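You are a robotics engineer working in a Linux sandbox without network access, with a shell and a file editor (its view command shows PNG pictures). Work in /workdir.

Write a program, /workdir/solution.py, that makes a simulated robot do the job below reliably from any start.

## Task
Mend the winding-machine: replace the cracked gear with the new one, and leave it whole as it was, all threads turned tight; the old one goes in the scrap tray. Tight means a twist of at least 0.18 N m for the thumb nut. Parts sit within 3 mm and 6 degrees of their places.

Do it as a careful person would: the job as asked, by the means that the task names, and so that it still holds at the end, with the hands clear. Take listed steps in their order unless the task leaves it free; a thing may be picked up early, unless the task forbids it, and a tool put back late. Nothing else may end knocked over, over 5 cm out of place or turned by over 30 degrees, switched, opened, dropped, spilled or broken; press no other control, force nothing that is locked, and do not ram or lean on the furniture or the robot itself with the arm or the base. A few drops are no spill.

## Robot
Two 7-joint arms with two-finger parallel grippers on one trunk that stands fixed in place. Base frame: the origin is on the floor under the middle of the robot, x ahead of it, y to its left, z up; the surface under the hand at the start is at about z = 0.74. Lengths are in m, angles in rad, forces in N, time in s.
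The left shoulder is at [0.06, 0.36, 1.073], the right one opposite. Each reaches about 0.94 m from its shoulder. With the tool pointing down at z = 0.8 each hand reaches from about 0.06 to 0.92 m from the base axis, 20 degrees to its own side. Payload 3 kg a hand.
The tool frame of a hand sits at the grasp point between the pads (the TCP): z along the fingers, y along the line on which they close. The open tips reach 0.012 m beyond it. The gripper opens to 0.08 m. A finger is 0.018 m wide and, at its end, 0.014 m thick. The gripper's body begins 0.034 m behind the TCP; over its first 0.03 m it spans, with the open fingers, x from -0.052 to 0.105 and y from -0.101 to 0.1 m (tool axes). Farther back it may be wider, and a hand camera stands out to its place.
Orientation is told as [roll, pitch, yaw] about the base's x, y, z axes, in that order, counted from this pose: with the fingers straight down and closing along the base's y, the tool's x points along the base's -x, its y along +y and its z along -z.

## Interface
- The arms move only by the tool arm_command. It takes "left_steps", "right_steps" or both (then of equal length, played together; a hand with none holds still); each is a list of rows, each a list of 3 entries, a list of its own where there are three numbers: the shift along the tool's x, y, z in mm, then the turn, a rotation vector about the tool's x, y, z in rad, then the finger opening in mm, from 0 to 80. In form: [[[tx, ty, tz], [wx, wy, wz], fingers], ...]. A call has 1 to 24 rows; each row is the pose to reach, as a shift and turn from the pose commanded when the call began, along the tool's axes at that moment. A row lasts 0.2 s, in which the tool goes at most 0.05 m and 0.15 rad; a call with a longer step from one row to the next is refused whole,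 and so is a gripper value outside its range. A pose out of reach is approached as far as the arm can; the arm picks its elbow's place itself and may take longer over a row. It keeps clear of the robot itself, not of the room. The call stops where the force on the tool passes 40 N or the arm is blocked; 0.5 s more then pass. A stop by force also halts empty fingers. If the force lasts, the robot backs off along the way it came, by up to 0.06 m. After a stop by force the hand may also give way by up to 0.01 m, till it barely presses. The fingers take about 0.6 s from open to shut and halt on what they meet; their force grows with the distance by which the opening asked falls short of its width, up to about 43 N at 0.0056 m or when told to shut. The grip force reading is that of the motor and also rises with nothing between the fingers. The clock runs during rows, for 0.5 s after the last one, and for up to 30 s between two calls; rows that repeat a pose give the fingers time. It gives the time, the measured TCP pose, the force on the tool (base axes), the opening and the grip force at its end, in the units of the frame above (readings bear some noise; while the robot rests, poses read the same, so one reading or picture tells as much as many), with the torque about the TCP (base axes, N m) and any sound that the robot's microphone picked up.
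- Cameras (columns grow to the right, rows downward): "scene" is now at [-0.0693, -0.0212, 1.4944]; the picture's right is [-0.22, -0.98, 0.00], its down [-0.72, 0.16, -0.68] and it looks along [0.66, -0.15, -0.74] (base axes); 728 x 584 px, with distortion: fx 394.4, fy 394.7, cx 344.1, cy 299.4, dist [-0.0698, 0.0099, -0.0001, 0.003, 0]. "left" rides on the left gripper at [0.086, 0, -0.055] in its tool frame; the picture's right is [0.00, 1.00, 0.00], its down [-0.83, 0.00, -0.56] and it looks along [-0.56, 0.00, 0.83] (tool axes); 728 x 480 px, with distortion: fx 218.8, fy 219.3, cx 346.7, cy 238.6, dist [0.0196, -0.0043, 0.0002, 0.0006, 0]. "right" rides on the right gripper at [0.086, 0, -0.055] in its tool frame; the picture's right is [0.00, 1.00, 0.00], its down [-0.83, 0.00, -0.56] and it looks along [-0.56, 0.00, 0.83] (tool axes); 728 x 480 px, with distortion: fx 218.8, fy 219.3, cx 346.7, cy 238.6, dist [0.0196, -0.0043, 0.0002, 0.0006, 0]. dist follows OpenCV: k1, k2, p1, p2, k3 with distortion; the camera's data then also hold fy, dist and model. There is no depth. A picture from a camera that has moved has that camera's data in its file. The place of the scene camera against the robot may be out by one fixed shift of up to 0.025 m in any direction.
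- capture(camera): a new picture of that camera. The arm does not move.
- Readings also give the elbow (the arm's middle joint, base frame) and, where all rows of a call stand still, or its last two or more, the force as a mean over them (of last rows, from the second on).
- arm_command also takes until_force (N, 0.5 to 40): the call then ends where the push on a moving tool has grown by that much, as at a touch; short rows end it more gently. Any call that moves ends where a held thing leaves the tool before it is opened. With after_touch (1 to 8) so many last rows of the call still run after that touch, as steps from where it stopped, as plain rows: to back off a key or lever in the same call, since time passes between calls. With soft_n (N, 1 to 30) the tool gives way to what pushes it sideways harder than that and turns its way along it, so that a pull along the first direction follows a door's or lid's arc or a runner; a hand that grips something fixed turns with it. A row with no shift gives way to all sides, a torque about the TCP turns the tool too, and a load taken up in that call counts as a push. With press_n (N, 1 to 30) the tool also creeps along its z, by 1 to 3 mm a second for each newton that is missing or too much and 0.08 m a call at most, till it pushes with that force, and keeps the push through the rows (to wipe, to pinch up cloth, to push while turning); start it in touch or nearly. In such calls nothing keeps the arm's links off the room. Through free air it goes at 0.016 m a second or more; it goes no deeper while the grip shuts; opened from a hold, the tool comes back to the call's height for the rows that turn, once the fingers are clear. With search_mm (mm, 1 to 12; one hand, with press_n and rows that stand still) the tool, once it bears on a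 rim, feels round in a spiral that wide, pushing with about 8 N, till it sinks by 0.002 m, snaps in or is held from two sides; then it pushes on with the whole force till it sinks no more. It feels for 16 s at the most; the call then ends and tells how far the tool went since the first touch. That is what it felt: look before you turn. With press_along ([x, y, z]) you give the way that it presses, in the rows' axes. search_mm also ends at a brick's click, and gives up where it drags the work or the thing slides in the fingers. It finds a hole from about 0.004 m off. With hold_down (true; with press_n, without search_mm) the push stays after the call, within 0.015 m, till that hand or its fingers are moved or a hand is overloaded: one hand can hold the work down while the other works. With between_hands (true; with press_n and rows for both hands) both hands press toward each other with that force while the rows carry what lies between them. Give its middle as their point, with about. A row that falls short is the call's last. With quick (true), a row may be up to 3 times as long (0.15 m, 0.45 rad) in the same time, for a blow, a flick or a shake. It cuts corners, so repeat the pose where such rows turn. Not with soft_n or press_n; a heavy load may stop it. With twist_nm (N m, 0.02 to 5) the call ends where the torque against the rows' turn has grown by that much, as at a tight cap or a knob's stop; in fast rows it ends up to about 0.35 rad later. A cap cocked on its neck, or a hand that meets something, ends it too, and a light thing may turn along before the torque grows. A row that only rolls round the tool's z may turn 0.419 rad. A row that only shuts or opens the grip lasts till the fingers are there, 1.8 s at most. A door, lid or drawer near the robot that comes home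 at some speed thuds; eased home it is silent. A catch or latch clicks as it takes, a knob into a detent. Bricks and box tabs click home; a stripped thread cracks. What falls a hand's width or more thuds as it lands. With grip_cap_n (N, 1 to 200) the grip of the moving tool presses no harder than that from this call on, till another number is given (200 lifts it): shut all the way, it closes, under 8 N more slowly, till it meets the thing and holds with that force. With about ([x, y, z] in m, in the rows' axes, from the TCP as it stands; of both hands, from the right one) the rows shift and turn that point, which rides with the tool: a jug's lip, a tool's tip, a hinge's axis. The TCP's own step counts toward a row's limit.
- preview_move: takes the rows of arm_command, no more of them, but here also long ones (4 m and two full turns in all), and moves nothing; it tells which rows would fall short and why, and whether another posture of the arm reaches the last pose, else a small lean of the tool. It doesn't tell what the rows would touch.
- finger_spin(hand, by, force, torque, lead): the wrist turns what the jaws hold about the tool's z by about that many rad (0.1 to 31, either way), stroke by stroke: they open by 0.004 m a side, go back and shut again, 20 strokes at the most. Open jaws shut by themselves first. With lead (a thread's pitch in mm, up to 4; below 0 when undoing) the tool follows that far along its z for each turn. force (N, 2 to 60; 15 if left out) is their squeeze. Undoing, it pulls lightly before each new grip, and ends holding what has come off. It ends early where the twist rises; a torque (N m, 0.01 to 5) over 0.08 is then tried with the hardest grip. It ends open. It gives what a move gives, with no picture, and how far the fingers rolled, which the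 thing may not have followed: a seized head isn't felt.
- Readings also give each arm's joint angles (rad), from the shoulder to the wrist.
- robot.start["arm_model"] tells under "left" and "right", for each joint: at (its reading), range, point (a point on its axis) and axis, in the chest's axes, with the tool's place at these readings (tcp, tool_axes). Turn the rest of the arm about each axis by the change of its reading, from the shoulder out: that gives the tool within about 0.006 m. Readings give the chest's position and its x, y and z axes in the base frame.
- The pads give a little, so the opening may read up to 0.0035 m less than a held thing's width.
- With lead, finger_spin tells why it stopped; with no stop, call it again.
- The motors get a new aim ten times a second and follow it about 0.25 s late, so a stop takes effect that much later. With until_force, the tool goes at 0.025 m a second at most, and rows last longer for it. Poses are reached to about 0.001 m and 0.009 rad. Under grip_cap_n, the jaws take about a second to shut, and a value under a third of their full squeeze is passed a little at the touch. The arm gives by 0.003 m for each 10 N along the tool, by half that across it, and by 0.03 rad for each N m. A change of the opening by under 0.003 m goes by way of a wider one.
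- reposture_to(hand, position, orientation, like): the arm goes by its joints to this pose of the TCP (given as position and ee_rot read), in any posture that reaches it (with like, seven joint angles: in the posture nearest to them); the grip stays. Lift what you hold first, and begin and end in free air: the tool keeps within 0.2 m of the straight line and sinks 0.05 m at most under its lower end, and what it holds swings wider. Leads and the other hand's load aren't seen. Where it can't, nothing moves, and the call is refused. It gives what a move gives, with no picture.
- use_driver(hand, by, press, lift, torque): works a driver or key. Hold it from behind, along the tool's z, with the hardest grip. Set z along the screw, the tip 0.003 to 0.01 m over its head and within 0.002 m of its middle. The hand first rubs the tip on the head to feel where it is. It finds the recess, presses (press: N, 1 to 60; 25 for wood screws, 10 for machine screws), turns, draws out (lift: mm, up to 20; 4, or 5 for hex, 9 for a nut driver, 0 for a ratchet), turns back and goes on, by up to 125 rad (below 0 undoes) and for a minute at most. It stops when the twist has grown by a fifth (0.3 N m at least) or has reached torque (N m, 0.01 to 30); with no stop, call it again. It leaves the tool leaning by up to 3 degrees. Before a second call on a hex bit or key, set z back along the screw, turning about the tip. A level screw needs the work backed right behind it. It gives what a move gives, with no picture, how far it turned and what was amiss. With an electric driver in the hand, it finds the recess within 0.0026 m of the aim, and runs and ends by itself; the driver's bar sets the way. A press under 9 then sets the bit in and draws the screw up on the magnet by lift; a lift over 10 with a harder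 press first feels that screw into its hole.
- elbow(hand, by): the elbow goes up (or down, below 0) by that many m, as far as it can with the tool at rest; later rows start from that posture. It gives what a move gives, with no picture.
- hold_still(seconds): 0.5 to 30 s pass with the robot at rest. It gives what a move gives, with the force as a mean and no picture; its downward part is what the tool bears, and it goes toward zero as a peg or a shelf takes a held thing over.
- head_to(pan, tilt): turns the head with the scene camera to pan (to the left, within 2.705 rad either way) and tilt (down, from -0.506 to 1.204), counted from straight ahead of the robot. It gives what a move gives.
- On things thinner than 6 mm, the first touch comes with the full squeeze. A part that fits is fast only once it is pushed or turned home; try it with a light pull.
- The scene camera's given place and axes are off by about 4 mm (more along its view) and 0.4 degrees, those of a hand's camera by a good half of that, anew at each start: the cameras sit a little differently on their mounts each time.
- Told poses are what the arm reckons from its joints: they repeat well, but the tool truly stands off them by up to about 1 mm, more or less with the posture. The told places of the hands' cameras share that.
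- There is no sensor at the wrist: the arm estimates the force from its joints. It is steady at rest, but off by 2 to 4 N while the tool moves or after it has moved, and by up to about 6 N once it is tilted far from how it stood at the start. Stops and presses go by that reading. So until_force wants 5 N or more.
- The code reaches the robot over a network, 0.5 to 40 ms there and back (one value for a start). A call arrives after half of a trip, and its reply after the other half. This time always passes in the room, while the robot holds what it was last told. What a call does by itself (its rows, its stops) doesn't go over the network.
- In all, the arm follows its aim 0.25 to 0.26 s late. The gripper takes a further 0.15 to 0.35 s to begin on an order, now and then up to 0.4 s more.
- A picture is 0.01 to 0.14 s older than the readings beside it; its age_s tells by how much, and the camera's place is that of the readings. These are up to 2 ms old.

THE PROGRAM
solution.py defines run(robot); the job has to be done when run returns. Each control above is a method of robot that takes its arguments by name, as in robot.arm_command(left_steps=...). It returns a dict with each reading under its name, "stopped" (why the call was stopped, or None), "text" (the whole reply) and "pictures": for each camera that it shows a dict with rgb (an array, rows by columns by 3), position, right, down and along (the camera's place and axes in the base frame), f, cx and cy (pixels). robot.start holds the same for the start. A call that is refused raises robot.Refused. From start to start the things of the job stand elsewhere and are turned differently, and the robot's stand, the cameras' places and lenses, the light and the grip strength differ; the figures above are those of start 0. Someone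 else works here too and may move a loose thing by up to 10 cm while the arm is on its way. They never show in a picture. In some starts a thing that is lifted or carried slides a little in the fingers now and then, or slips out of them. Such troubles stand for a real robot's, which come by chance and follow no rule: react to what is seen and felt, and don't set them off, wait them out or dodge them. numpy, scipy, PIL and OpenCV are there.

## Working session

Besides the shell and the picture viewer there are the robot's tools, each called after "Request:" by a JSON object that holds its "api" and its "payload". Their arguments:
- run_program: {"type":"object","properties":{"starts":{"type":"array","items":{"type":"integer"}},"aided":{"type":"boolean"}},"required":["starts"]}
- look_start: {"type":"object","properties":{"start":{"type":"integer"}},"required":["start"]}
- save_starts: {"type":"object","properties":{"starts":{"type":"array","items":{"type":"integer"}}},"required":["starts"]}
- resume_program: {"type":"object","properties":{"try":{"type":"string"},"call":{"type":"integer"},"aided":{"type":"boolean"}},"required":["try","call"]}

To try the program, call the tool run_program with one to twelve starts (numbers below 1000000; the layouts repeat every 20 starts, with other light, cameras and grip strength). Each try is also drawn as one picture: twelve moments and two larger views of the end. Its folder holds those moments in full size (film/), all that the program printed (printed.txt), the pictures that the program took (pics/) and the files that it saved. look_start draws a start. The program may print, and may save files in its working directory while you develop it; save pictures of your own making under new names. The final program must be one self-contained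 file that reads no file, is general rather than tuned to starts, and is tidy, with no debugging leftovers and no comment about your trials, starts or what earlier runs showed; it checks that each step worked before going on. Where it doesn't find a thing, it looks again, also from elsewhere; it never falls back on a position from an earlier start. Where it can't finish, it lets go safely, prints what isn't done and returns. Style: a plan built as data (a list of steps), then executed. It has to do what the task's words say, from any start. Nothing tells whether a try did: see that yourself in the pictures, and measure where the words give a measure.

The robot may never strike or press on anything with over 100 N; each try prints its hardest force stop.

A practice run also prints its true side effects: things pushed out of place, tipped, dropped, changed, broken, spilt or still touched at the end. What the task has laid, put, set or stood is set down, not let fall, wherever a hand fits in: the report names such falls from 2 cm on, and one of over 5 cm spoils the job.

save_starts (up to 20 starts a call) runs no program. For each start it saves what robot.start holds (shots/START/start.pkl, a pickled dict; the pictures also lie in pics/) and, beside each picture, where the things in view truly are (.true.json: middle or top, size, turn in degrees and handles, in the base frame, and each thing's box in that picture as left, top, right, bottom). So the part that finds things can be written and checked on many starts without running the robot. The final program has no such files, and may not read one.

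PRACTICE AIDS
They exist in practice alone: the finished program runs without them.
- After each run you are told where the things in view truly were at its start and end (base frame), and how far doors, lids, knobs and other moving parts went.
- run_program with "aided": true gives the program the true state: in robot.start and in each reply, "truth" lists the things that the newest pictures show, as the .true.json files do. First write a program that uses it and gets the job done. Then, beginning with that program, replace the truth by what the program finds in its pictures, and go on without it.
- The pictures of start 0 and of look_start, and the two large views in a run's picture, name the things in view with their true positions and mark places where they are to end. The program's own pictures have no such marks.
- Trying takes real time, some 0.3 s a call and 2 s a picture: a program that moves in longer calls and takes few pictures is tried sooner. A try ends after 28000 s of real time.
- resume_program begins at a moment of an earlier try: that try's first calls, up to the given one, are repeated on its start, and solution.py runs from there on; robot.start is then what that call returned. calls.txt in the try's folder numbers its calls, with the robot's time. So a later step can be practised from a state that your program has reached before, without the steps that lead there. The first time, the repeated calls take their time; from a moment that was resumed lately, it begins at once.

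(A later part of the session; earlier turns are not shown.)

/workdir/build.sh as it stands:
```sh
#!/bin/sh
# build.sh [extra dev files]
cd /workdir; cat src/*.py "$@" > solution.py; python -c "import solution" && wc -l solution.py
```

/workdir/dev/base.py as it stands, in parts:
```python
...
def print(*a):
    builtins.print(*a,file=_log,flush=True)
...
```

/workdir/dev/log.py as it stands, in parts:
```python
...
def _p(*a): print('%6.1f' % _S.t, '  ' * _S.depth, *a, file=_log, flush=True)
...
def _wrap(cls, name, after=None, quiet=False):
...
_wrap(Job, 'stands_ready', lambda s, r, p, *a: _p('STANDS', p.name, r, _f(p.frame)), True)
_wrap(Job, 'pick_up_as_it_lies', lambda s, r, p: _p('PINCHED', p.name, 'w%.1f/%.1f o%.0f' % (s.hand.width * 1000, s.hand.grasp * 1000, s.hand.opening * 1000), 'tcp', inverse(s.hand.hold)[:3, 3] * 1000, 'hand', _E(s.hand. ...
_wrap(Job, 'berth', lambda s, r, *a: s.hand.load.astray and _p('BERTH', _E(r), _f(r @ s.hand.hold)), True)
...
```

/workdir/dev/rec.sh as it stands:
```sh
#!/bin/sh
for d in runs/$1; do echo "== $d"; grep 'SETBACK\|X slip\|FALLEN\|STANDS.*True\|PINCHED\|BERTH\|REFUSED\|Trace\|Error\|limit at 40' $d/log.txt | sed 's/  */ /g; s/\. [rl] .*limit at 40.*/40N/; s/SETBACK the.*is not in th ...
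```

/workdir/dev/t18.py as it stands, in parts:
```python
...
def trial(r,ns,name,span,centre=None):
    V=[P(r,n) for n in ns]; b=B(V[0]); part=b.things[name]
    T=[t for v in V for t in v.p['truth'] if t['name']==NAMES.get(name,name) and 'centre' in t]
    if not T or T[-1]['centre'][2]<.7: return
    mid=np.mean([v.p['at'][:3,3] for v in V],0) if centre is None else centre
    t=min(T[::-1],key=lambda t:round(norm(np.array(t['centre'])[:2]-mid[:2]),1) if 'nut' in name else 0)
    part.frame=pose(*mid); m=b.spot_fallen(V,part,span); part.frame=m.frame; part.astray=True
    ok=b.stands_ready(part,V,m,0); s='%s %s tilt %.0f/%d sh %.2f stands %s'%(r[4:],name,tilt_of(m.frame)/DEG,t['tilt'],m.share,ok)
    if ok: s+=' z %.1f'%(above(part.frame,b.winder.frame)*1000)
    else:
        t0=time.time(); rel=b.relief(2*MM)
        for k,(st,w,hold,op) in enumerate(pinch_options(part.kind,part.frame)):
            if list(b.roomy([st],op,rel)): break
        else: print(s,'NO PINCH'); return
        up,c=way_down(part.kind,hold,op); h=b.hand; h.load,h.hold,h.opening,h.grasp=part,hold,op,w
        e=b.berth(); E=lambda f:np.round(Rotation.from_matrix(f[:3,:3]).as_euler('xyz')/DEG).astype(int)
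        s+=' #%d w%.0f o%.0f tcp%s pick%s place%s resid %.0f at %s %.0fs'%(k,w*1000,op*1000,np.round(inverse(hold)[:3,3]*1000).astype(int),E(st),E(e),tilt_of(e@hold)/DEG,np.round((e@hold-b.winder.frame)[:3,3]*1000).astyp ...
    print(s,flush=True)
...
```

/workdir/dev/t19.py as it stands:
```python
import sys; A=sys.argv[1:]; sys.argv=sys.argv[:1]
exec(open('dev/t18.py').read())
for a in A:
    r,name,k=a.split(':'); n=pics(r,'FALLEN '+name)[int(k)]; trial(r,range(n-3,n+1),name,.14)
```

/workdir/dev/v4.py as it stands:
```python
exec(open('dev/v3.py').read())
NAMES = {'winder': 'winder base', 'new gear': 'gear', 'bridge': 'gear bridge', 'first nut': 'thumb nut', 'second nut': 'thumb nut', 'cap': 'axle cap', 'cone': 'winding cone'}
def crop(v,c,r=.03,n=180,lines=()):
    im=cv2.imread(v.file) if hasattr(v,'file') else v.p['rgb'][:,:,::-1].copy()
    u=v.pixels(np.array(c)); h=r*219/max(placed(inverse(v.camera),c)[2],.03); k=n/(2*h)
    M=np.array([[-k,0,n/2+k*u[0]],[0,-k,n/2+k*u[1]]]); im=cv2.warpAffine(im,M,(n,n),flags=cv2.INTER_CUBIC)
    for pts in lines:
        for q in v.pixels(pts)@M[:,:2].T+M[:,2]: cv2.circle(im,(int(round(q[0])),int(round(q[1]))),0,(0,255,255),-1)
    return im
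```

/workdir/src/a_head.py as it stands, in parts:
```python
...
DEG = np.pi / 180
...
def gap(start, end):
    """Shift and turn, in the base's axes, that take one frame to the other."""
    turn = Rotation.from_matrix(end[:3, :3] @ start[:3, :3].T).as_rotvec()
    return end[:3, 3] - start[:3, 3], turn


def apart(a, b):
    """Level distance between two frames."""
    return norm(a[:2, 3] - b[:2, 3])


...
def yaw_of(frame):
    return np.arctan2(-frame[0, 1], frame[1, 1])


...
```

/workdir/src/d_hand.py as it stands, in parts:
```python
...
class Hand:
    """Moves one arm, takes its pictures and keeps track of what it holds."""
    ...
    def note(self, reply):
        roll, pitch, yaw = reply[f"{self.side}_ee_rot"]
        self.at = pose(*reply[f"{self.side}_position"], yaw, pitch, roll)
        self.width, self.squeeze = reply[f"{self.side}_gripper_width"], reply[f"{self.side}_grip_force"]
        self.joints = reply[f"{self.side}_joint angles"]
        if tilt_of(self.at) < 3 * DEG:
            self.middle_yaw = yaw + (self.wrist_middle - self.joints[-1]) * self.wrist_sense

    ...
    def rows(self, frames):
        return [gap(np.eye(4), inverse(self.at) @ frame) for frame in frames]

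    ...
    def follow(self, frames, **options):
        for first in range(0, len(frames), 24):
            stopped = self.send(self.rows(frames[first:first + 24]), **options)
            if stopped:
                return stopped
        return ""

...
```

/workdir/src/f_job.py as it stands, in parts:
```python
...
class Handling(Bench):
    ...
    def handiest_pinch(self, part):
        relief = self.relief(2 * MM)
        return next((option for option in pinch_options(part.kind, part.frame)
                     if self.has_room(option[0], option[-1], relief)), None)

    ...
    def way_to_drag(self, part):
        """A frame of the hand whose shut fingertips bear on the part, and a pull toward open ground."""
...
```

```bash
cd /workdir; python - <<'E'
s=open('dev/t18.py').read()
a=s.index("        t0=time.time()"); b=s.index("        up,c=way_down")
s=s[:a]+'''        t0=time.time(); o=b.handiest_pinch(part); k=0
        try: d=b.way_to_drag(part); s+=' DRAG at %s y%.0f pull %s'%(np.round(gap(part.centre,d[0])[0]*1000).astype(int),yaw_of(d[0])/DEG,np.round(d[1][:2]*1000).astype(int))
        except Cornered: s+=' NO DRAG'
        if not o: print(s,'NO PINCH %.0fs'%(time.time()-t0),np.round(gap(b.winder.frame,part.centre)[0]*1000)); return
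        st,w,hold,op=o
'''+s[b:]
open('dev/t18.py','w').write(s)
s=open('dev/log.py').read()
s=s.replace("_wrap(Job, 'pick_up_as_it_lies', lambda s, r, p:","_wrap(Job, 'way_to_drag', lambda s, r, p: _p('DRAG', p.name, gap(p.centre, r[0])[0] * 1000, 'yaw %.0f' % (yaw_of(r[0]) / DEG), 'pull', r[1] * 1000), True)\n_wrap(Job, 'pick_up_as_it_lies', lambda s, r, p, *a:")
open('dev/log.py','w').write(s)
E
sed -i "s/PINCHED\\\\|/PINCHED\\\\|DRAG\\\\|/" dev/rec.sh; cat dev/rec.sh | cut -c1-140; ./build.sh; (python dev/t19.py 016_start52:bridge:1 016_start52:bridge:7 015_start100:cap:0 015_start105:cap:0 > v/o1 &) ; python dev/t19.py 015_start106:cap:0 015_start116:cap:0 015_start115:cap:1 015_start115:crank:0 "016_start34:cracked gear:1"; cat v/o1
```

```text
#!/bin/sh
for d in runs/$1; do echo "== $d"; grep 'SETBACK\|X slip\|FALLEN\|STANDS.*True\|PINCHED\|DRAG\|BERTH\|REFUSED\|Trace\|Error\|limit at 40' $d
1607 solution.py
start106 cap tilt 4/0 sh 0.72 stands False DRAG at [-8  0 16] y60 pull [-22 -12] NO PINCH 27s [-34.  28.  34.]
start116 cap tilt 90/90 sh 0.93 stands False DRAG at [ 0 -1 19] y60 pull [-25   0] NO PINCH 14s [-33.  12.  36.]
start115 cap tilt 90/90 sh 0.69 stands False DRAG at [-2 -2 19] y30 pull [-25   0] NO PINCH 13s [-50. -26.  25.]
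start115 crank tilt 124/127 sh 0.65 stands False DRAG at [ 2  0 35] y-0 pull [-22  12] #0 w11 o25 tcp[ 4 14  5] pick[  0 -52 -27] place[-30  -9 -10] resid 60 at [-135  251   12] 9s
start34 cracked gear tilt 18/18 sh 0.75 stands False DRAG at [ 4 -3 40] y-0 pull [ 0 25] #0 w15 o29 tcp[ 0  0 33] pick[-10  -2 -54] place[ 0 12  0] resid 0 at [-137  248    0] 5s
start52 bridge tilt 145/36 sh 0.94 stands False DRAG at [ 3 -3 24] y-0 pull [-25   0] #0 w36 o50 tcp[-18   0   4] pick[ 0 -6 93] place[-30   3  -2] resid 149 at [-77 219  32] 2s
start52 bridge tilt 31/31 sh 0.90 stands False DRAG at [-3 -3 18] y-0 pull [-25   0] #0 w36 o50 tcp[-18   0   4] pick[ 0  0 92] place[ 0  3 90] resid 3 at [-171    0    6] 1s
start100 cap tilt 2/0 sh 0.88 stands False NO DRAG #0 w17 o31 tcp[ 6  2 14] pick[ -2 -13  13] place[  0 -12  20] resid 0 at [-98  23   0] 15s
start105 cap tilt 4/0 sh 0.83 stands False NO DRAG NO PINCH 25s [-60.  26.  23.]
```

```bash
cd /workdir; cat > dev/x4.py <<'E'


# ================= dev: injected slips =================
import zlib
class _I: rng = None; todo = {}; fitting = False
def _arm(job):
    r = _I.rng = np.random.default_rng(zlib.crc32(job.robot.start['pictures']['scene']['rgb'].tobytes()) + SALT)
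    _I.todo = {n: r.uniform(0.15, 1) for n in DROPS(r)}
    _p('X plan', _I.todo)
def _back(job): _I.fitting = True
_fly = Hand.fly
def fly(self, frames):
    p = self.load
    if p and not p.astray and (p.name, _I.fitting) in _I.todo and len(frames) > 4 and apart(frames[0], frames[-1]) > .04:
        u = _I.todo.pop((p.name, _I.fitting))
        k = int((u if _I.fitting else 1 - u) * (len(frames) - 2))
        steps = self.steps(self.rows(frames[:k + 3][-24:])); rows = list(steps.values())[0]
        if k + 3 > 24:
            _fly(self, frames[:k - 5]); steps = self.steps(self.rows(frames[k - 5:k + 3])); rows = list(steps.values())[0]
        for row in rows[-3:]: row[2] = round(self.grasp * 1000 + 5, 1)
        self.note(self.robot.arm_command(**steps)); _p('X slip', p.name, _I.fitting, k, len(frames))
        return self.follow([self.at])
    return _fly(self, frames)
Hand.fly = fly
PLAN = [(_arm,)] + PLAN[:8] + [(_back,)] + PLAN[8:]
SALT = 0
_nut = lambda r: ['first nut', 'second nut'][r.integers(2)]
DROPS = lambda r: [(_nut(r), False), ('bridge', bool(r.integers(2))), [('cracked gear', False), ('new gear', True)][r.integers(2)], (_nut(r), True), (['crank', 'cap', 'cone'][r.integers(3)], True)]
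E
./build.sh dev/log.py dev/x4.py
```

```text
1723 solution.py
```

Request:
{"api": "run_program", "payload": {"starts": [130,131,132,133,134,135,136,137,138,139,126,128], "aided": true}}

```text
start 130: the program ran to its end; ended at 1705 s after 1093 calls; force stops 1, the hardest at 40 N; side effects: none; picture: runs/017_start130/film.png
truly, at the start (base frame, m): pinion middle [0.485, -0.143, 0.786], turned -75.0 degrees; gear middle [0.472, -0.368, 0.768], turned -81.0 degrees; gear bridge middle [0.485, -0.1, 0.787], turned -90.0 degrees; crank middle [0.471, -0.062, 0.813], turned 150.0 degrees; winding cone middle [0.485, -0.143, 0.834], turned -75.0 degrees; axle cap middle [0.485, -0.07, 0.811], turned -90.0 degrees; thumb nut middle [0.485, 0.0, 0.799], turned -90.0 degrees; thumb nut middle [0.485, -0.2, 0.799], turned -90.0 degrees; cracked gear middle [0.488, -0.07, 0.786], turned -90.0 degrees; scrap tray top [0.51, 0.235, 0.755], turned -90.0 degrees; scrap tray middle [0.51, 0.235, 0.761], turned -90.0 degrees; winder base middle [0.485, -0.1, 0.782], turned -90.0 degrees; winder leaflet middle [0.767, -0.176, 0.873], turned -94.0 degrees; project board middle [0.445, -0.1, 0.745], turned -90.0 degrees
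truly, at the end (base frame, m): pinion middle [0.484, -0.143, 0.786], turned -57.0 degrees; gear middle [0.484, -0.07, 0.786], turned -155.0 degrees; gear bridge middle [0.483, -0.1, 0.787], turned -90.0 degrees; crank middle [0.471, -0.061, 0.813], turned 146.0 degrees; winding cone middle [0.484, -0.144, 0.834], turned -57.0 degrees; axle cap middle [0.484, -0.071, 0.811], turned -90.0 degrees; thumb nut middle [0.485, -0.001, 0.799], turned -37.0 degrees; thumb nut middle [0.483, -0.201, 0.799], turned -45.0 degrees; cracked gear middle [0.513, 0.235, 0.772], turned -90.0 degrees; scrap tray top [0.51, 0.235, 0.755], turned -90.0 degrees; scrap tray middle [0.51, 0.235, 0.761], turned -90.0 degrees; yellow t-shirt middle [0.623, -0.671, 0.772], its own corners (two of the hem, then the upper outer ends) [[0.544, -0.676, 0.741], [0.616, -0.667, 0.741], [0.672, -0.769, 0.741], [0.568, -0.594, 0.741]], the middle of its top edge [0.707, -0.693, 0.745], 20% lying open; winder base middle [0.484, -0.101, 0.782], turned -90.0 degrees; project board middle [0.445, -0.1, 0.745], turned -90.0 degrees
take off second nut: the second nut is not in the fingers
fit new gear: the new gear is not in the fingers
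fit new gear: the new gear does not lie between the fingers as it should
fit new gear: the new gear does not lie between the fingers as it should
fit new gear: the new gear does not lie between the fingers as it should
fit new gear: the new gear does not lie between the fingers as it should
fit new gear: the new gear does not lie between the fingers as it should
fit bridge: the bridge is not in the fingers
fit bridge: the bridge is not in the fingers
fit first nut: the first nut is not in the fingers
fit cone: the cone is not in the fingers
inspect new gear: the crank is turned from how it stood
inspect new gear: the crank is turned from how it stood
inspect new gear: the crank is turned from how it stood
inspect new gear: the crank is turned from how it stood
inspect new gear: the crank is turned from how it stood
inspect new gear: the crank is turned from how it stood
inspect new gear: the crank is turned from how it stood
inspect new gear: the crank is turned from how it stood
Not done: inspect new gear, withdraw

start 131: the program ran to its end; ended at 1080 s after 586 calls; force stops 0; side effects: none; picture: runs/017_start131/film.png
truly, at the start (base frame, m): pinion middle [0.535, -0.193, 0.786], turned -75.0 degrees; gear middle [0.507, -0.42, 0.768], turned -136.0 degrees; gear bridge middle [0.535, -0.15, 0.787], turned -90.0 degrees; crank middle [0.521, -0.112, 0.813], turned 150.0 degrees; winding cone middle [0.535, -0.193, 0.834], turned -75.0 degrees; axle cap middle [0.535, -0.12, 0.811], turned -90.0 degrees; thumb nut middle [0.535, -0.05, 0.799], turned -90.0 degrees; thumb nut middle [0.535, -0.25, 0.799], turned -90.0 degrees; cracked gear middle [0.538, -0.12, 0.786], turned -90.0 degrees; scrap tray top [0.56, 0.185, 0.755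], turned -90.0 degrees; scrap tray middle [0.56, 0.185, 0.761], turned -90.0 degrees; winder base middle [0.535, -0.15, 0.782], turned -90.0 degrees; project board middle [0.495, -0.15, 0.745], turned -90.0 degrees; winder leaflet middle [0.796, -0.093, 0.873], turned -89.0 degrees
truly, at the end (base frame, m): pinion middle [0.534, -0.193, 0.786], turned -75.0 degrees; gear middle [0.507, -0.42, 0.768], turned -136.0 degrees; gear bridge middle [0.363, -0.151, 0.755], turned -90.0 degrees; crank middle [0.42, -0.002, 0.771], turned 150.0 degrees; winding cone middle [0.399, -0.314, 0.792], turned -75.0 degrees; axle cap middle [0.435, -0.127, 0.757], turned -90.0 degrees; thumb nut middle [0.436, -0.068, 0.759], turned -81.0 degrees; thumb nut middle [0.436, -0.191, 0.759], turned 66.0 degrees; cracked gear middle [0.548, 0.053, 0.768], turned -87.0 degrees; scrap tray top [0.56, 0.186, 0.755], turned -90.0 degrees; scrap tray middle [0.56, 0.186, 0.761], turned -90.0 degrees; winder base middle [0.534, -0.15, 0.782], turned -90.0 degrees; project board middle [0.495, -0.15, 0.745], turned -90.0 degrees
take off first nut: the first nut is not in the fingers
take off bridge: the bridge is not in the fingers
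take off bridge: the bridge is not in the fingers
scrap cracked gear: the cracked gear is not in the fingers
scrap cracked gear: the cracked gear does not lie between the fingers as it should
scrap cracked gear: the cracked gear does not lie between the fingers as it should
scrap cracked gear: the cracked gear does not lie between the fingers as it should
scrap cracked gear: the cracked gear does not lie between the fingers as it should
scrap cracked gear: the cracked gear does not lie between the fingers as it should
scrap cracked gear: the cracked gear does not lie between the fingers as it should
scrap cracked gear: the cracked gear does not lie between the fingers as it should
Not done: scrap cracked gear,  back, fit new gear, fit bridge, fit first nut, fit second nut, fit crank, fit cap, fit cone, inspect new gear, withdraw

start 132: the program ran to its end; ended at 3314 s after 1741 calls; force stops 0; side effects: none; picture: runs/017_start132/film.png
truly, at the start (base frame, m): pinion middle [0.635, -0.193, 0.786], turned -75.0 degrees; gear middle [0.671, -0.455, 0.768], turned 124.0 degrees; gear bridge middle [0.635, -0.15, 0.787], turned -90.0 degrees; crank middle [0.621, -0.112, 0.813], turned 150.0 degrees; winding cone middle [0.635, -0.193, 0.834], turned -75.0 degrees; axle cap middle [0.635, -0.12, 0.811], turned -90.0 degrees; thumb nut middle [0.635, -0.05, 0.799], turned -90.0 degrees; thumb nut middle [0.635, -0.25, 0.799], turned -90.0 degrees; cracked gear middle [0.638, -0.12, 0.786], turned -90.0 degrees; scrap tray top [0.66, 0.185, 0.755], turned -90.0 degrees; scrap tray middle [0.66, 0.185, 0.761], turned -90.0 degrees; project board middle [0.595, -0.15, 0.745], turned -90.0 degrees; winder base middle [0.635, -0.15,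 0.782], turned -90.0 degrees
truly, at the end (base frame, m): pinion middle [0.635, -0.192, 0.786], turned -76.0 degrees; gear middle [0.671, -0.455, 0.768], turned 124.0 degrees; gear bridge middle [0.554, -0.148, 0.763], turned -90.0 degrees; crank middle [0.521, -0.002, 0.771], turned 150.0 degrees; winding cone middle [0.501, -0.316, 0.792], turned -76.0 degrees; axle cap middle [0.528, -0.127, 0.757], turned -90.0 degrees; thumb nut middle [0.524, -0.063, 0.759], turned 75.0 degrees; thumb nut middle [0.524, -0.192, 0.759], turned -105.0 degrees; cracked gear middle [0.663, 0.187, 0.772], turned -90.0 degrees; scrap tray top [0.66, 0.185, 0.755], turned -90.0 degrees
take off second nut: the second nut is not in the fingers
take off bridge: the bridge is not in the fingers
fit new gear: the bridge will not stand
fit new gear: the bridge will not stand
fit new gear: the bridge will not stand
fit new gear: the bridge will not stand
fit new gear: the bridge will not stand
fit new gear: the bridge will not stand
fit new gear: the bridge will not stand
fit new gear: the bridge will not stand
Not done: fit new gear, fit bridge, fit first nut, fit second nut, fit crank, fit cap, fit cone, inspect new gear, withdraw

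start 133: the program ran to its end; ended at 1736 s after 1106 calls; force stops 0; side effects: none; picture: runs/017_start133/film.png
truly, at the start (base frame, m): pinion middle [0.685, -0.093, 0.786], turned -75.0 degrees; gear middle [0.682, -0.276, 0.768], turned -152.0 degrees; gear bridge middle [0.685, -0.05, 0.787], turned -90.0 degrees; crank middle [0.671, -0.012, 0.813], turned 150.0 degrees; winding cone middle [0.685, -0.093, 0.834], turned -75.0 degrees; axle cap middle [0.685, -0.02, 0.811], turned -90.0 degrees; thumb nut middle [0.685, 0.05, 0.799], turned -90.0 degrees; thumb nut middle [0.685, -0.15, 0.799], turned -90.0 degrees; cracked gear middle [0.688, -0.02, 0.786], turned -90.0 degrees; scrap tray top [0.71, 0.285, 0.755], turned -90.0 degrees; scrap tray middle [0.71, 0.285, 0.761], turned -90.0 degrees; project board middle [0.645, -0.05, 0.745], turned -90.0 degrees; winder base middle [0.685, -0.05, 0.782], turned -90.0 degrees
truly, at the end (base frame, m): pinion middle [0.684, -0.092, 0.786], turned -80.0 degrees; gear middle [0.684, -0.019, 0.786], turned -149.0 degrees; gear bridge middle [0.684, -0.049, 0.787], turned -90.0 degrees; crank middle [0.67, -0.012, 0.813], turned 150.0 degrees; winding cone middle [0.684, -0.092, 0.834], turned -80.0 degrees; axle cap middle [0.684, -0.02, 0.811], turned -75.0 degrees; thumb nut middle [0.684, 0.05, 0.799], turned 164.0 degrees; thumb nut middle [0.684, -0.15, 0.799], turned 10.0 degrees; cracked gear middle [0.714, 0.286, 0.772], turned -30.0 degrees; scrap tray top [0.71, 0.285, 0.755], turned -90.0 degrees; scrap tray middle [0.71, 0.285, 0.761], turned -90.0 degrees
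take off first nut: the first nut is not in the fingers
take off first nut: the first nut is not in the fingers
take off bridge: the bridge is not in the fingers
scrap cracked gear: the cracked gear is not in the fingers
fit bridge: the bridge is not in the fingers
fit first nut: the first nut is not in the fingers
fit second nut: the second nut is not in the fingers
fit cap: the cap is not in the fingers
fit cone: the cone has slid in the fingers
The winder is mended.

start 134: the program ran to its end; ended at 2001 s after 6934 calls; force stops 0; side effects: none; picture: runs/017_start134/film.png
truly, at the start (base frame, m): pinion middle [0.685, -0.193, 0.786], turned -75.0 degrees; gear middle [0.663, -0.445, 0.768], turned 90.0 degrees; gear bridge middle [0.685, -0.15, 0.787], turned -90.0 degrees; crank middle [0.671, -0.112, 0.813], turned 150.0 degrees; winding cone middle [0.685, -0.193, 0.834], turned -75.0 degrees; axle cap middle [0.685, -0.12, 0.811], turned -90.0 degrees; thumb nut middle [0.685, -0.05, 0.799], turned -90.0 degrees; thumb nut middle [0.685, -0.25, 0.799], turned -90.0 degrees; cracked gear middle [0.688, -0.12, 0.786], turned -90.0 degrees; scrap tray top [0.71, 0.185, 0.755], turned -90.0 degrees; project board middle [0.645, -0.15, 0.745], turned -90.0 degrees; scrap tray middle [0.71, 0.185, 0.761], turned -90.0 degrees; winder base middle [0.685, -0.15, 0.782], turned -90.0 degrees
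truly, at the end (base frame, m): pinion middle [0.684, -0.193, 0.786], turned -75.0 degrees; gear middle [0.684, -0.121, 0.786], turned 89.0 degrees; gear bridge middle [0.685, -0.151, 0.787], turned -90.0 degrees; crank middle [0.67, -0.113, 0.813], turned 149.0 degrees; winding cone middle [0.683, -0.193, 0.834], turned -75.0 degrees; axle cap middle [0.684, -0.121, 0.811], turned -90.0 degrees; thumb nut middle [0.685, -0.051, 0.799], turned 134.0 degrees; thumb nut middle [0.683, -0.251, 0.799], turned -158.0 degrees; cracked gear middle [0.714, 0.185, 0.772], turned -90.0 degrees; scrap tray top [0.71, 0.185, 0.755], turned -90.0 degrees
take off second nut: the second nut is not in the fingers
take off second nut: row 1 steps farther than a row can; nothing moved
take off bridge: the bridge is not in the fingers
scrap cracked gear: the cracked gear is not in the fingers
scrap cracked gear: the cracked gear does not lie between the fingers as it should
scrap cracked gear: the cracked gear does not lie between the fingers as it should
fit first nut: the first nut is not in the fingers
fit crank: the crank is not in the fingers
The winder is mended.

start 135: the program ran to its end; ended at 1539 s after 957 calls; force stops 0; side effects: none; picture: runs/017_start135/film.png
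truly, at the start (base frame, m): pinion middle [0.635, -0.293, 0.786], turned -75.0 degrees; gear middle [0.565, -0.461, 0.768], turned -103.0 degrees; gear bridge middle [0.635, -0.25, 0.787], turned -90.0 degrees; crank middle [0.621, -0.212, 0.813], turned 150.0 degrees; winding cone middle [0.635, -0.293, 0.834], turned -75.0 degrees; axle cap middle [0.635, -0.22, 0.811], turned -90.0 degrees; thumb nut middle [0.635, -0.15, 0.799], turned -90.0 degrees; thumb nut middle [0.635, -0.35, 0.799], turned -90.0 degrees; cracked gear middle [0.638, -0.22, 0.786], turned -90.0 degrees; scrap tray top [0.66, 0.085, 0.755], turned -90.0 degrees; scrap tray middle [0.66, 0.085, 0.761], turned -90.0 degrees; project board middle [0.595, -0.25, 0.745], turned -90.0 degrees; winder base middle [0.635, -0.25, 0.782], turned -90.0 degrees
truly, at the end (base frame, m): pinion middle [0.636, -0.293, 0.786], turned -70.0 degrees; gear middle [0.634, -0.22, 0.786], turned -90.0 degrees; gear bridge middle [0.634, -0.249, 0.787], turned -89.0 degrees; crank middle [0.62, -0.212, 0.813], turned 150.0 degrees; winding cone middle [0.635, -0.293, 0.834], turned -70.0 degrees; axle cap middle [0.635, -0.22, 0.811], turned -77.0 degrees; thumb nut middle [0.634, -0.15, 0.799], turned -127.0 degrees; thumb nut middle [0.636, -0.35, 0.799], turned -106.0 degrees; cracked gear middle [0.663, 0.085, 0.772], turned -89.0 degrees; scrap tray top [0.66, 0.085, 0.755], turned -90.0 degrees; project board middle [0.595, -0.25, 0.745], turned -90.0 degrees; winder base middle [0.635, -0.25, 0.782], turned -90.0 degrees
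take off second nut: the second nut is not in the fingers
fit new gear: the new gear is not in the fingers
fit new gear: the new gear does not lie between the fingers as it should
fit new gear: the new gear is not in the fingers
fit bridge: the bridge is not in the fingers
fit first nut: the first nut is not in the fingers
fit cap: the cap leaves no room for the hand
fit cone: the cone is not in the fingers
The winder is mended.

start 136: the program ran to its end; ended at 1080 s after 583 calls; force stops 0; side effects: none; picture: runs/017_start136/film.png
truly, at the start (base frame, m): pinion middle [0.585, -0.293, 0.786], turned -75.0 degrees; gear middle [0.541, -0.554, 0.768], turned -155.0 degrees; gear bridge middle [0.585, -0.25, 0.787], turned -90.0 degrees; crank middle [0.571, -0.212, 0.813], turned 150.0 degrees; winding cone middle [0.585, -0.293, 0.834], turned -75.0 degrees; axle cap middle [0.585, -0.22, 0.811], turned -90.0 degrees; thumb nut middle [0.585, -0.15, 0.799], turned -90.0 degrees; thumb nut middle [0.585, -0.35, 0.799], turned -90.0 degrees; cracked gear middle [0.588, -0.22, 0.786], turned -90.0 degrees; scrap tray top [0.61, 0.085, 0.755], turned -90.0 degrees; scrap tray middle [0.61, 0.085, 0.761], turned -90.0 degrees; winder base middle [0.585, -0.25, 0.782], turned -90.0 degrees; project board middle [0.545, -0.25, 0.745], turned -90.0 degrees; winder leaflet middle [0.826, -0.187, 0.873], turned -91.0 degrees
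truly, at the end (base frame, m): pinion middle [0.585, -0.293, 0.786], turned -74.0 degrees; gear middle [0.541, -0.554, 0.768], turned -155.0 degrees; gear bridge middle [0.413, -0.252, 0.755], turned -91.0 degrees; crank middle [0.47, -0.103, 0.771], turned 150.0 degrees; winding cone middle [0.449, -0.416, 0.792], turned -75.0 degrees; axle cap middle [0.485, -0.228, 0.757], turned -90.0 degrees; thumb nut middle [0.485, -0.163, 0.759], turned 143.0 degrees; thumb nut middle [0.485, -0.292, 0.759], turned 119.0 degrees; cracked gear middle [0.602, -0.048, 0.768], turned -89.0 degrees; scrap tray top [0.61, 0.085, 0.755], turned -90.0 degrees; project board middle [0.545, -0.25, 0.745], turned -90.0 degrees; winder base middle [0.585, -0.25, 0.782], turned -90.0 degrees
take off first nut: the first nut is not in the fingers
take off bridge: the bridge is not in the fingers
scrap cracked gear: the cracked gear is not in the fingers
scrap cracked gear: the cracked gear does not lie between the fingers as it should
scrap cracked gear: the cracked gear does not lie between the fingers as it should
scrap cracked gear: the cracked gear does not lie between the fingers as it should
scrap cracked gear: the cracked gear does not lie between the fingers as it should
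scrap cracked gear: the cracked gear does not lie between the fingers as it should
scrap cracked gear: the cracked gear does not lie between the fingers as it should
scrap cracked gear: the cracked gear does not lie between the fingers as it should
Not done: scrap cracked gear,  back, fit new gear, fit bridge, fit first nut, fit second nut, fit crank, fit cap, fit cone, inspect new gear, withdraw

start 137: the program ran to its end; ended at 1434 s after 942 calls; force stops 0; side effects: none; picture: runs/017_start137/film.png
truly, at the start (base frame, m): pinion middle [0.685, -0.193, 0.786], turned -75.0 degrees; gear middle [0.701, -0.456, 0.768], turned -3.0 degrees; gear bridge middle [0.685, -0.15, 0.787], turned -90.0 degrees; crank middle [0.671, -0.112, 0.813], turned 150.0 degrees; winding cone middle [0.685, -0.193, 0.834], turned -75.0 degrees; axle cap middle [0.685, -0.12, 0.811], turned -90.0 degrees; thumb nut middle [0.685, -0.05, 0.799], turned -90.0 degrees; thumb nut middle [0.685, -0.25, 0.799], turned -90.0 degrees; cracked gear middle [0.688, -0.12, 0.786], turned -90.0 degrees; scrap tray top [0.71, 0.185, 0.755], turned -90.0 degrees; project board middle [0.645, -0.15, 0.745], turned -90.0 degrees; winder base middle [0.685, -0.15, 0.782], turned -90.0 degrees; scrap tray middle [0.71, 0.185, 0.761], turned -90.0 degrees
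truly, at the end (base frame, m): pinion middle [0.684, -0.193, 0.786], turned -75.0 degrees; gear middle [0.684, -0.12, 0.786], turned -30.0 degrees; gear bridge middle [0.684, -0.149, 0.787], turned -90.0 degrees; crank middle [0.67, -0.112, 0.813], turned 149.0 degrees; winding cone middle [0.684, -0.192, 0.834], turned -75.0 degrees; axle cap middle [0.684, -0.12, 0.811], turned -144.0 degrees; thumb nut middle [0.684, -0.05, 0.799], turned -125.0 degrees; thumb nut middle [0.684, -0.25, 0.799], turned -115.0 degrees; cracked gear middle [0.715, 0.185, 0.772], turned -90.0 degrees; scrap tray top [0.71, 0.185, 0.755], turned -90.0 degrees
take off second nut: the second nut is not in the fingers
take off bridge: the bridge is not in the fingers
fit new gear: the new gear is not in the fingers
fit bridge: the bridge is not in the fingers
fit first nut: the first nut is not in the fingers
fit cap: the cap is not in the fingers
The winder is mended.

start 138: the program ran to its end; ended at 1689 s after 1063 calls; force stops 0; side effects: none; picture: runs/017_start138/film.png
truly, at the start (base frame, m): pinion middle [0.635, -0.193, 0.786], turned -75.0 degrees; gear middle [0.651, -0.441, 0.768], turned 152.0 degrees; gear bridge middle [0.635, -0.15, 0.787], turned -90.0 degrees; crank middle [0.621, -0.112, 0.813], turned 150.0 degrees; winding cone middle [0.635, -0.193, 0.834], turned -75.0 degrees; axle cap middle [0.635, -0.12, 0.811], turned -90.0 degrees; thumb nut middle [0.635, -0.05, 0.799], turned -90.0 degrees; thumb nut middle [0.635, -0.25, 0.799], turned -90.0 degrees; cracked gear middle [0.638, -0.12, 0.786], turned -90.0 degrees; scrap tray top [0.66, 0.185, 0.755], turned -90.0 degrees; scrap tray middle [0.66, 0.185, 0.761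], turned -90.0 degrees; winder base middle [0.635, -0.15, 0.782], turned -90.0 degrees; project board middle [0.595, -0.15, 0.745], turned -90.0 degrees
truly, at the end (base frame, m): pinion middle [0.633, -0.194, 0.786], turned -76.0 degrees; gear middle [0.634, -0.121, 0.786], turned -31.0 degrees; gear bridge middle [0.633, -0.15, 0.787], turned -91.0 degrees; crank middle [0.521, -0.002, 0.771], turned 150.0 degrees; winding cone middle [0.5, -0.314, 0.792], turned -75.0 degrees; axle cap middle [0.522, -0.129, 0.76], turned -96.0 degrees; thumb nut middle [0.632, -0.251, 0.799], turned 26.0 degrees; thumb nut middle [0.388, -0.196, 0.748], turned -105.0 degrees; cracked gear middle [0.658, 0.185, 0.772], turned 90.0 degrees; scrap tray top [0.66, 0.185, 0.755], turned -90.0 degrees
take off second nut: the second nut is not in the fingers
scrap cracked gear: the cracked gear is not in the fingers
fit new gear: the new gear is not in the fingers
fit bridge: the bridge is not in the fingers
fit bridge: the bridge does not lie between the fingers as it should
fit bridge: the bridge does not lie between the fingers as it should
fit bridge: the bridge does not lie between the fingers as it should
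fit bridge: the bridge does not lie between the fingers as it should
fit first nut: the first nut is not in the fingers
fit first nut: the first nut leaves no room for the hand
fit second nut: the second nut is not seen standing on the mat
fit second nut: row 1 steps farther than a row can; nothing moved
fit second nut: row 1 steps farther than a row can; nothing moved
fit second nut: row 1 steps farther than a row can; nothing moved
fit second nut: row 1 steps farther than a row can; nothing moved
fit second nut: row 1 steps farther than a row can; nothing moved
fit second nut: row 1 steps farther than a row can; nothing moved
fit second nut: row 1 steps farther than a row can; nothing moved
Not done: fit second nut, fit crank, fit cap, fit cone, inspect new gear, withdraw

start 139: the program ran to its end; ended at 1685 s after 1074 calls; force stops 0; side effects: none; picture: runs/017_start139/film.png
truly, at the start (base frame, m): pinion middle [0.635, -0.193, 0.786], turned -75.0 degrees; gear middle [0.596, -0.387, 0.768], turned -112.0 degrees; gear bridge middle [0.635, -0.15, 0.787], turned -90.0 degrees; crank middle [0.621, -0.112, 0.813], turned 150.0 degrees; winding cone middle [0.635, -0.193, 0.834], turned -75.0 degrees; axle cap middle [0.635, -0.12, 0.811], turned -90.0 degrees; thumb nut middle [0.635, -0.05, 0.799], turned -90.0 degrees; thumb nut middle [0.635, -0.25, 0.799], turned -90.0 degrees; cracked gear middle [0.638, -0.12, 0.786], turned -90.0 degrees; scrap tray top [0.66, 0.185, 0.755], turned -90.0 degrees; project board middle [0.595, -0.15, 0.745], turned -90.0 degrees; scrap tray middle [0.66, 0.185, 0.761], turned -90.0 degrees; winder base middle [0.635, -0.15, 0.782], turned -90.0 degrees
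truly, at the end (base frame, m): pinion middle [0.634, -0.192, 0.786], turned -63.0 degrees; gear middle [0.634, -0.12, 0.786], turned 87.0 degrees; gear bridge middle [0.634, -0.151, 0.787], turned -91.0 degrees; crank middle [0.62, -0.111, 0.813], turned 147.0 degrees; winding cone middle [0.634, -0.192, 0.834], turned -63.0 degrees; axle cap middle [0.634, -0.12, 0.811], turned -90.0 degrees; thumb nut middle [0.635, -0.05, 0.799], turned -104.0 degrees; thumb nut middle [0.634, -0.25, 0.799], turned -113.0 degrees; cracked gear middle [0.664, 0.185, 0.772], turned -90.0 degrees; scrap tray top [0.66, 0.185, 0.755], turned -90.0 degrees
take off first nut: the first nut is not in the fingers
take off second nut: the second nut is not in the fingers
take off bridge: the bridge is not in the fingers
fit new gear: the new gear is not in the fingers
fit bridge: the bridge is not in the fingers
fit bridge: the bridge is not in the fingers
fit bridge: the bridge is not in the fingers
fit bridge: the bridge is not in the fingers
fit bridge: the bridge is not in the fingers
fit second nut: the second nut is not in the fingers
fit crank: the crank is not in the fingers
fit cone: the cone is not in the fingers
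The winder is mended.

start 126: the program ran to its end; ended at 1302 s after 875 calls; force stops 0; side effects: none; picture: runs/017_start126/film.png
truly, at the start (base frame, m): pinion middle [0.635, -0.093, 0.786], turned -75.0 degrees; gear middle [0.692, -0.332, 0.768], turned 139.0 degrees; gear bridge middle [0.635, -0.05, 0.787], turned -90.0 degrees; crank middle [0.621, -0.012, 0.813], turned 150.0 degrees; winding cone middle [0.635, -0.093, 0.834], turned -75.0 degrees; axle cap middle [0.635, -0.02, 0.811], turned -90.0 degrees; thumb nut middle [0.635, 0.05, 0.799], turned -90.0 degrees; thumb nut middle [0.635, -0.15, 0.799], turned -90.0 degrees; cracked gear middle [0.638, -0.02, 0.786], turned -90.0 degrees; scrap tray top [0.66, 0.285, 0.755], turned -90.0 degrees; scrap tray middle [0.66, 0.285, 0.761], turned -90.0 degrees; winder base middle [0.635, -0.05, 0.782], turned -90.0 degrees; project board middle [0.595, -0.05, 0.745], turned -90.0 degrees; winder leaflet middle [0.886, 0.005, 0.873], turned -90.0 degrees
truly, at the end (base frame, m): pinion middle [0.633, -0.095, 0.786], turned -75.0 degrees; gear middle [0.633, -0.022, 0.786], turned 151.0 degrees; gear bridge middle [0.633, -0.052, 0.787], turned -90.0 degrees; crank middle [0.619, -0.015, 0.813], turned 151.0 degrees; winding cone middle [0.633, -0.094, 0.834], turned -75.0 degrees; axle cap middle [0.633, -0.022, 0.811], turned -90.0 degrees; thumb nut middle [0.633, 0.047, 0.799], turned -142.0 degrees; thumb nut middle [0.634, -0.152, 0.799], turned -157.0 degrees; cracked gear middle [0.661, 0.281, 0.772], turned 150.0 degrees; scrap tray top [0.66, 0.285, 0.755], turned -90.0 degrees; scrap tray middle [0.66, 0.285, 0.761], turned -90.0 degrees
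take off second nut: the second nut is not in the fingers
take off bridge: the bridge is not in the fingers
scrap cracked gear: the cracked gear is not in the fingers
fit first nut: the first nut is not in the fingers
fit crank: the crank is not in the fingers
The winder is mended.

start 128: the program ran to its end; ended at 1053 s after 536 calls; force stops 0; side effects: none; picture: runs/017_start128/film.png
truly, at the start (base frame, m): pinion middle [0.635, -0.243, 0.786], turned -75.0 degrees; gear middle [0.688, -0.467, 0.768], turned -79.0 degrees; gear bridge middle [0.635, -0.2, 0.787], turned -90.0 degrees; crank middle [0.621, -0.162, 0.813], turned 150.0 degrees; winding cone middle [0.635, -0.243, 0.834], turned -75.0 degrees; axle cap middle [0.635, -0.17, 0.811], turned -90.0 degrees; thumb nut middle [0.635, -0.1, 0.799], turned -90.0 degrees; thumb nut middle [0.635, -0.3, 0.799], turned -90.0 degrees; cracked gear middle [0.638, -0.17, 0.786], turned -90.0 degrees; scrap tray top [0.66, 0.135, 0.755], turned -90.0 degrees; scrap tray middle [0.66, 0.135, 0.761], turned -90.0 degrees; project board middle [0.595, -0.2, 0.745], turned -90.0 degrees; winder base middle [0.635, -0.2, 0.782], turned -90.0 degrees
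truly, at the end (base frame, m): pinion middle [0.634, -0.243, 0.786], turned -67.0 degrees; gear middle [0.677, -0.376, 0.777], turned -111.0 degrees; gear bridge middle [0.464, -0.201, 0.755], turned -90.0 degrees; crank middle [0.523, -0.052, 0.771], turned 146.0 degrees; winding cone middle [0.498, -0.366, 0.792], turned -75.0 degrees; axle cap middle [0.536, -0.177, 0.757], turned -90.0 degrees; thumb nut middle [0.536, -0.113, 0.759], turned -129.0 degrees; thumb nut middle [0.535, -0.242, 0.759], turned 12.0 degrees; cracked gear middle [0.664, 0.136, 0.772], turned -90.0 degrees; scrap tray top [0.66, 0.135, 0.755], turned -90.0 degrees; project board middle [0.595, -0.2, 0.745], turned -90.0 degrees; winder base middle [0.635, -0.2, 0.782], turned -90.0 degrees
take off first nut: the first nut is not in the fingers
fit new gear: the new gear is not in the fingers
fit new gear: the new gear does not lie between the fingers as it should
fit new gear: the new gear is not in the fingers
fit new gear: the new gear does not lie between the fingers as it should
fit new gear: the new gear does not lie between the fingers as it should
fit new gear: the new gear does not lie between the fingers as it should
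fit new gear: the new gear does not lie between the fingers as it should
fit new gear: the new gear does not lie between the fingers as it should
Not done: fit new gear, fit bridge, fit first nut, fit second nut, fit crank, fit cap, fit cone, inspect new gear, withdraw
```

```bash
cd /workdir; cp -r src dev/old/src_017; for s in 130 131 136 128 135 134; do echo == $s; dev/rec.sh 017_start$s 135 | grep 'gear' | sed 's/SETBACK the .* does not lie.*/MISS/; s/cracked gear//; s/new gear//; s/FALLEN *0.14//' | head -9; done
```

```text
== 130
 449.6 X slip  True 11 21
 465.3  (473.7 -214.7 786.3 y-72.4 t38.1) share 0.74 w 0.57 CERR [-0.7 0.1 0.1] truetilt 39 yaw -80.0
 499.7  (474.0 -214.8 786.1 y-159.1 t38.2) share 0.76 w 0.61 CERR [-0.4 -0. -0.2] truetilt 39 yaw -80.0
 542.2 MISS
 562.5  (473.7 -214.4 786.5 y-98.2 t38.1) share 0.74 w 0.57 CERR [-0.7 0.4 0.2] truetilt 39 yaw -80.0
 600.3 MISS
 620.7  (473.6 -214.5 786.2 y-122.4 t38.0) share 0.77 w 0.63 CERR [-0.8 0.3 -0. ] truetilt 39 yaw -80.0
 620.7 DRAG  [4.3 -5.1 37.9] yaw 60 pull [-0. -25. 0.]
 665.9  (479.2 -217.6 785.6 y169.4 t37.5) share 0.79 w 0.66 CERR [-0.8 0.2 -0.5] truetilt 38 yaw -88.0
== 131
 490.2 X slip  False 13 21
 506.0  (552.3 73.4 763.1 y30.7 t12.0) share 0.73 w 0.56 CERR [-2.7 -0.2 0.2] truetilt 12 yaw -90.0
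 543.2  (552.2 73.4 763.4 y-139.2 t12.2) share 0.72 w 0.53 CERR [-2.7 -0.3 0.5] truetilt 12 yaw -90.0
 586.3 MISS
 600.5  (552.0 73.9 763.3 y30.8 t12.2) share 0.73 w 0.55 CERR [-2.9 0.2 0.5] truetilt 12 yaw -90.0
 640.6 MISS
 659.7  (551.9 73.8 763.3 y20.8 t12.2) share 0.71 w 0.53 CERR [-3. 0.1 0.4] truetilt 12 yaw -90.0
 659.7 DRAG  [-2.9 -4.1 39.9] yaw 30 pull [-0. -25. 0.]
 709.0  (551.4 62.8 761.8 y80.7 t10.9) share 0.70 w 0.51 CERR [-2.6 0.5 0. ] truetilt 11 yaw -89.0
== 136
 494.2 X slip  False 14 21
 509.5  (602.6 -6.1 766.5 y118.2 t15.7) share 0.73 w 0.55 CERR [-2.4 -0.9 0.4] truetilt 16 yaw -91.0
 546.7  (602.7 -6.1 766.4 y-11.2 t15.7) share 0.74 w 0.58 CERR [-2.4 -0.8 0.2] truetilt 16 yaw -91.0
 589.4 MISS
 603.2  (602.9 -6.5 766.1 y-71.7 t15.5) share 0.75 w 0.59 CERR [-2.1 -0.1 0. ] truetilt 16 yaw -91.0
 642.6 MISS
 661.2  (602.9 -6.5 766.2 y50.0 t15.5) share 0.74 w 0.57 CERR [-2.1 -0.2 0.1] truetilt 16 yaw -91.0
 661.2 DRAG  [-4.5 2.9 40.3] yaw 60 pull [-0. -25. 0.]
 706.0  (602.6 -24.3 763.0 y149.2 t12.4) share 0.74 w 0.58 CERR [-2.4 -0.1 0.1] truetilt 13 yaw -90.0
== 128
 418.1 X slip  True 13 21
 434.6  (692.6 -280.0 767.3 y94.2 t11.4) share 0.75 w 0.61 CERR [0.1 0. -0.5] truetilt 12 yaw -96.0
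 469.6  (692.5 -279.9 767.3 y174.2 t11.7) share 0.76 w 0.61 CERR [0.1 0. -0.5] truetilt 12 yaw -96.0
 505.0 MISS
 523.1  (692.6 -279.8 767.4 y13.9 t11.3) share 0.76 w 0.61 CERR [-0. 0.2 -0.4] truetilt 11 yaw -96.0
 561.8 PINCHED  w17.1/15.0 o29 tcp [0. 0. 33.] hand [3 11 14] tilt 12 CERR [-0.7 -0.4 -0.9] truetilt 11 yaw -96.0
 580.1  (671.5 -336.9 768.1 y139.2 t18.1) share 0.80 w 0.70 CERR [-0.6 -0.5 -0.3] truetilt 18 yaw -111.0
 622.6  (671.4 -336.9 768.0 y-31.1 t18.1) share 0.81 w 0.70 CERR [-0.7 -0.5 -0.4] truetilt 18 yaw -111.0
 622.6 DRAG  [2. -3.1 40.1] yaw -0 pull [12.5 -21.7 0. ]
== 135
 497.2 X slip  True 9 17
 513.1  (591.1 -316.0 780.4 y-71.8 t30.9) share 0.78 w 0.64 CERR [0.2 0.7 0.4] truetilt 31 yaw -76.0
 556.7  (591.3 -316.2 780.3 y85.1 t31.0) share 0.80 w 0.69 CERR [0.3 0.5 0.3] truetilt 31 yaw -76.0
 596.6 MISS
 615.2  (591.1 -315.4 780.3 y-116.3 t31.2) share 0.81 w 0.70 CERR [0.1 0.2 -0.8] truetilt 32 yaw -75.0
 658.2 PINCHED  w17.2/15.0 o29 tcp [0. -0. 33.] hand [2 -7 -2] tilt 31 CERR [0.6 -0. 0.6] truetilt 32 yaw -75.0
 680.8  (635.0 -471.2 751.0 y110.8 t0.2) share 0.82 w 0.73 CERR [0.1 -0.2 0.5] truetilt 0 yaw -79.0
 680.8 STANDS  True (635.0 -471.2 751.0 y-119.2 t0.0)
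 739.4  (635.1 -435.9 751.1 y149.5 t0.2) share 0.77 w 0.63 CERR [0.1 0.1 0.6] truetilt 0 yaw -80.0
== 134
1099.1 X slip  False 1 12
1115.7  (685.7 -77.7 804.1 y-149.1 t12.6) share 0.80 w 0.68 CERR [-2.2 -0. 0.1] truetilt 13 yaw -90.0
1155.2 MISS
1172.9  (685.6 -77.6 803.9 y-59.8 t12.6) share 0.81 w 0.71 CERR [-2.3 0.1 -0. ] truetilt 13 yaw -90.0
1212.1 MISS
1229.9  (746.8 -75.7 767.1 y-56.1 t0.2) share 0.73 w 0.55 CERR [-2.3 0.3 0.6] truetilt 0 yaw -96.0
1269.8  (746.8 -75.7 766.5 y-86.0 t0.1) share 0.75 w 0.59 CERR [-2.2 0.3 0. ] truetilt 0 yaw -96.0
1269.8 STANDS  True (746.8 -75.7 766.7 y-56.0 t0.0)
```

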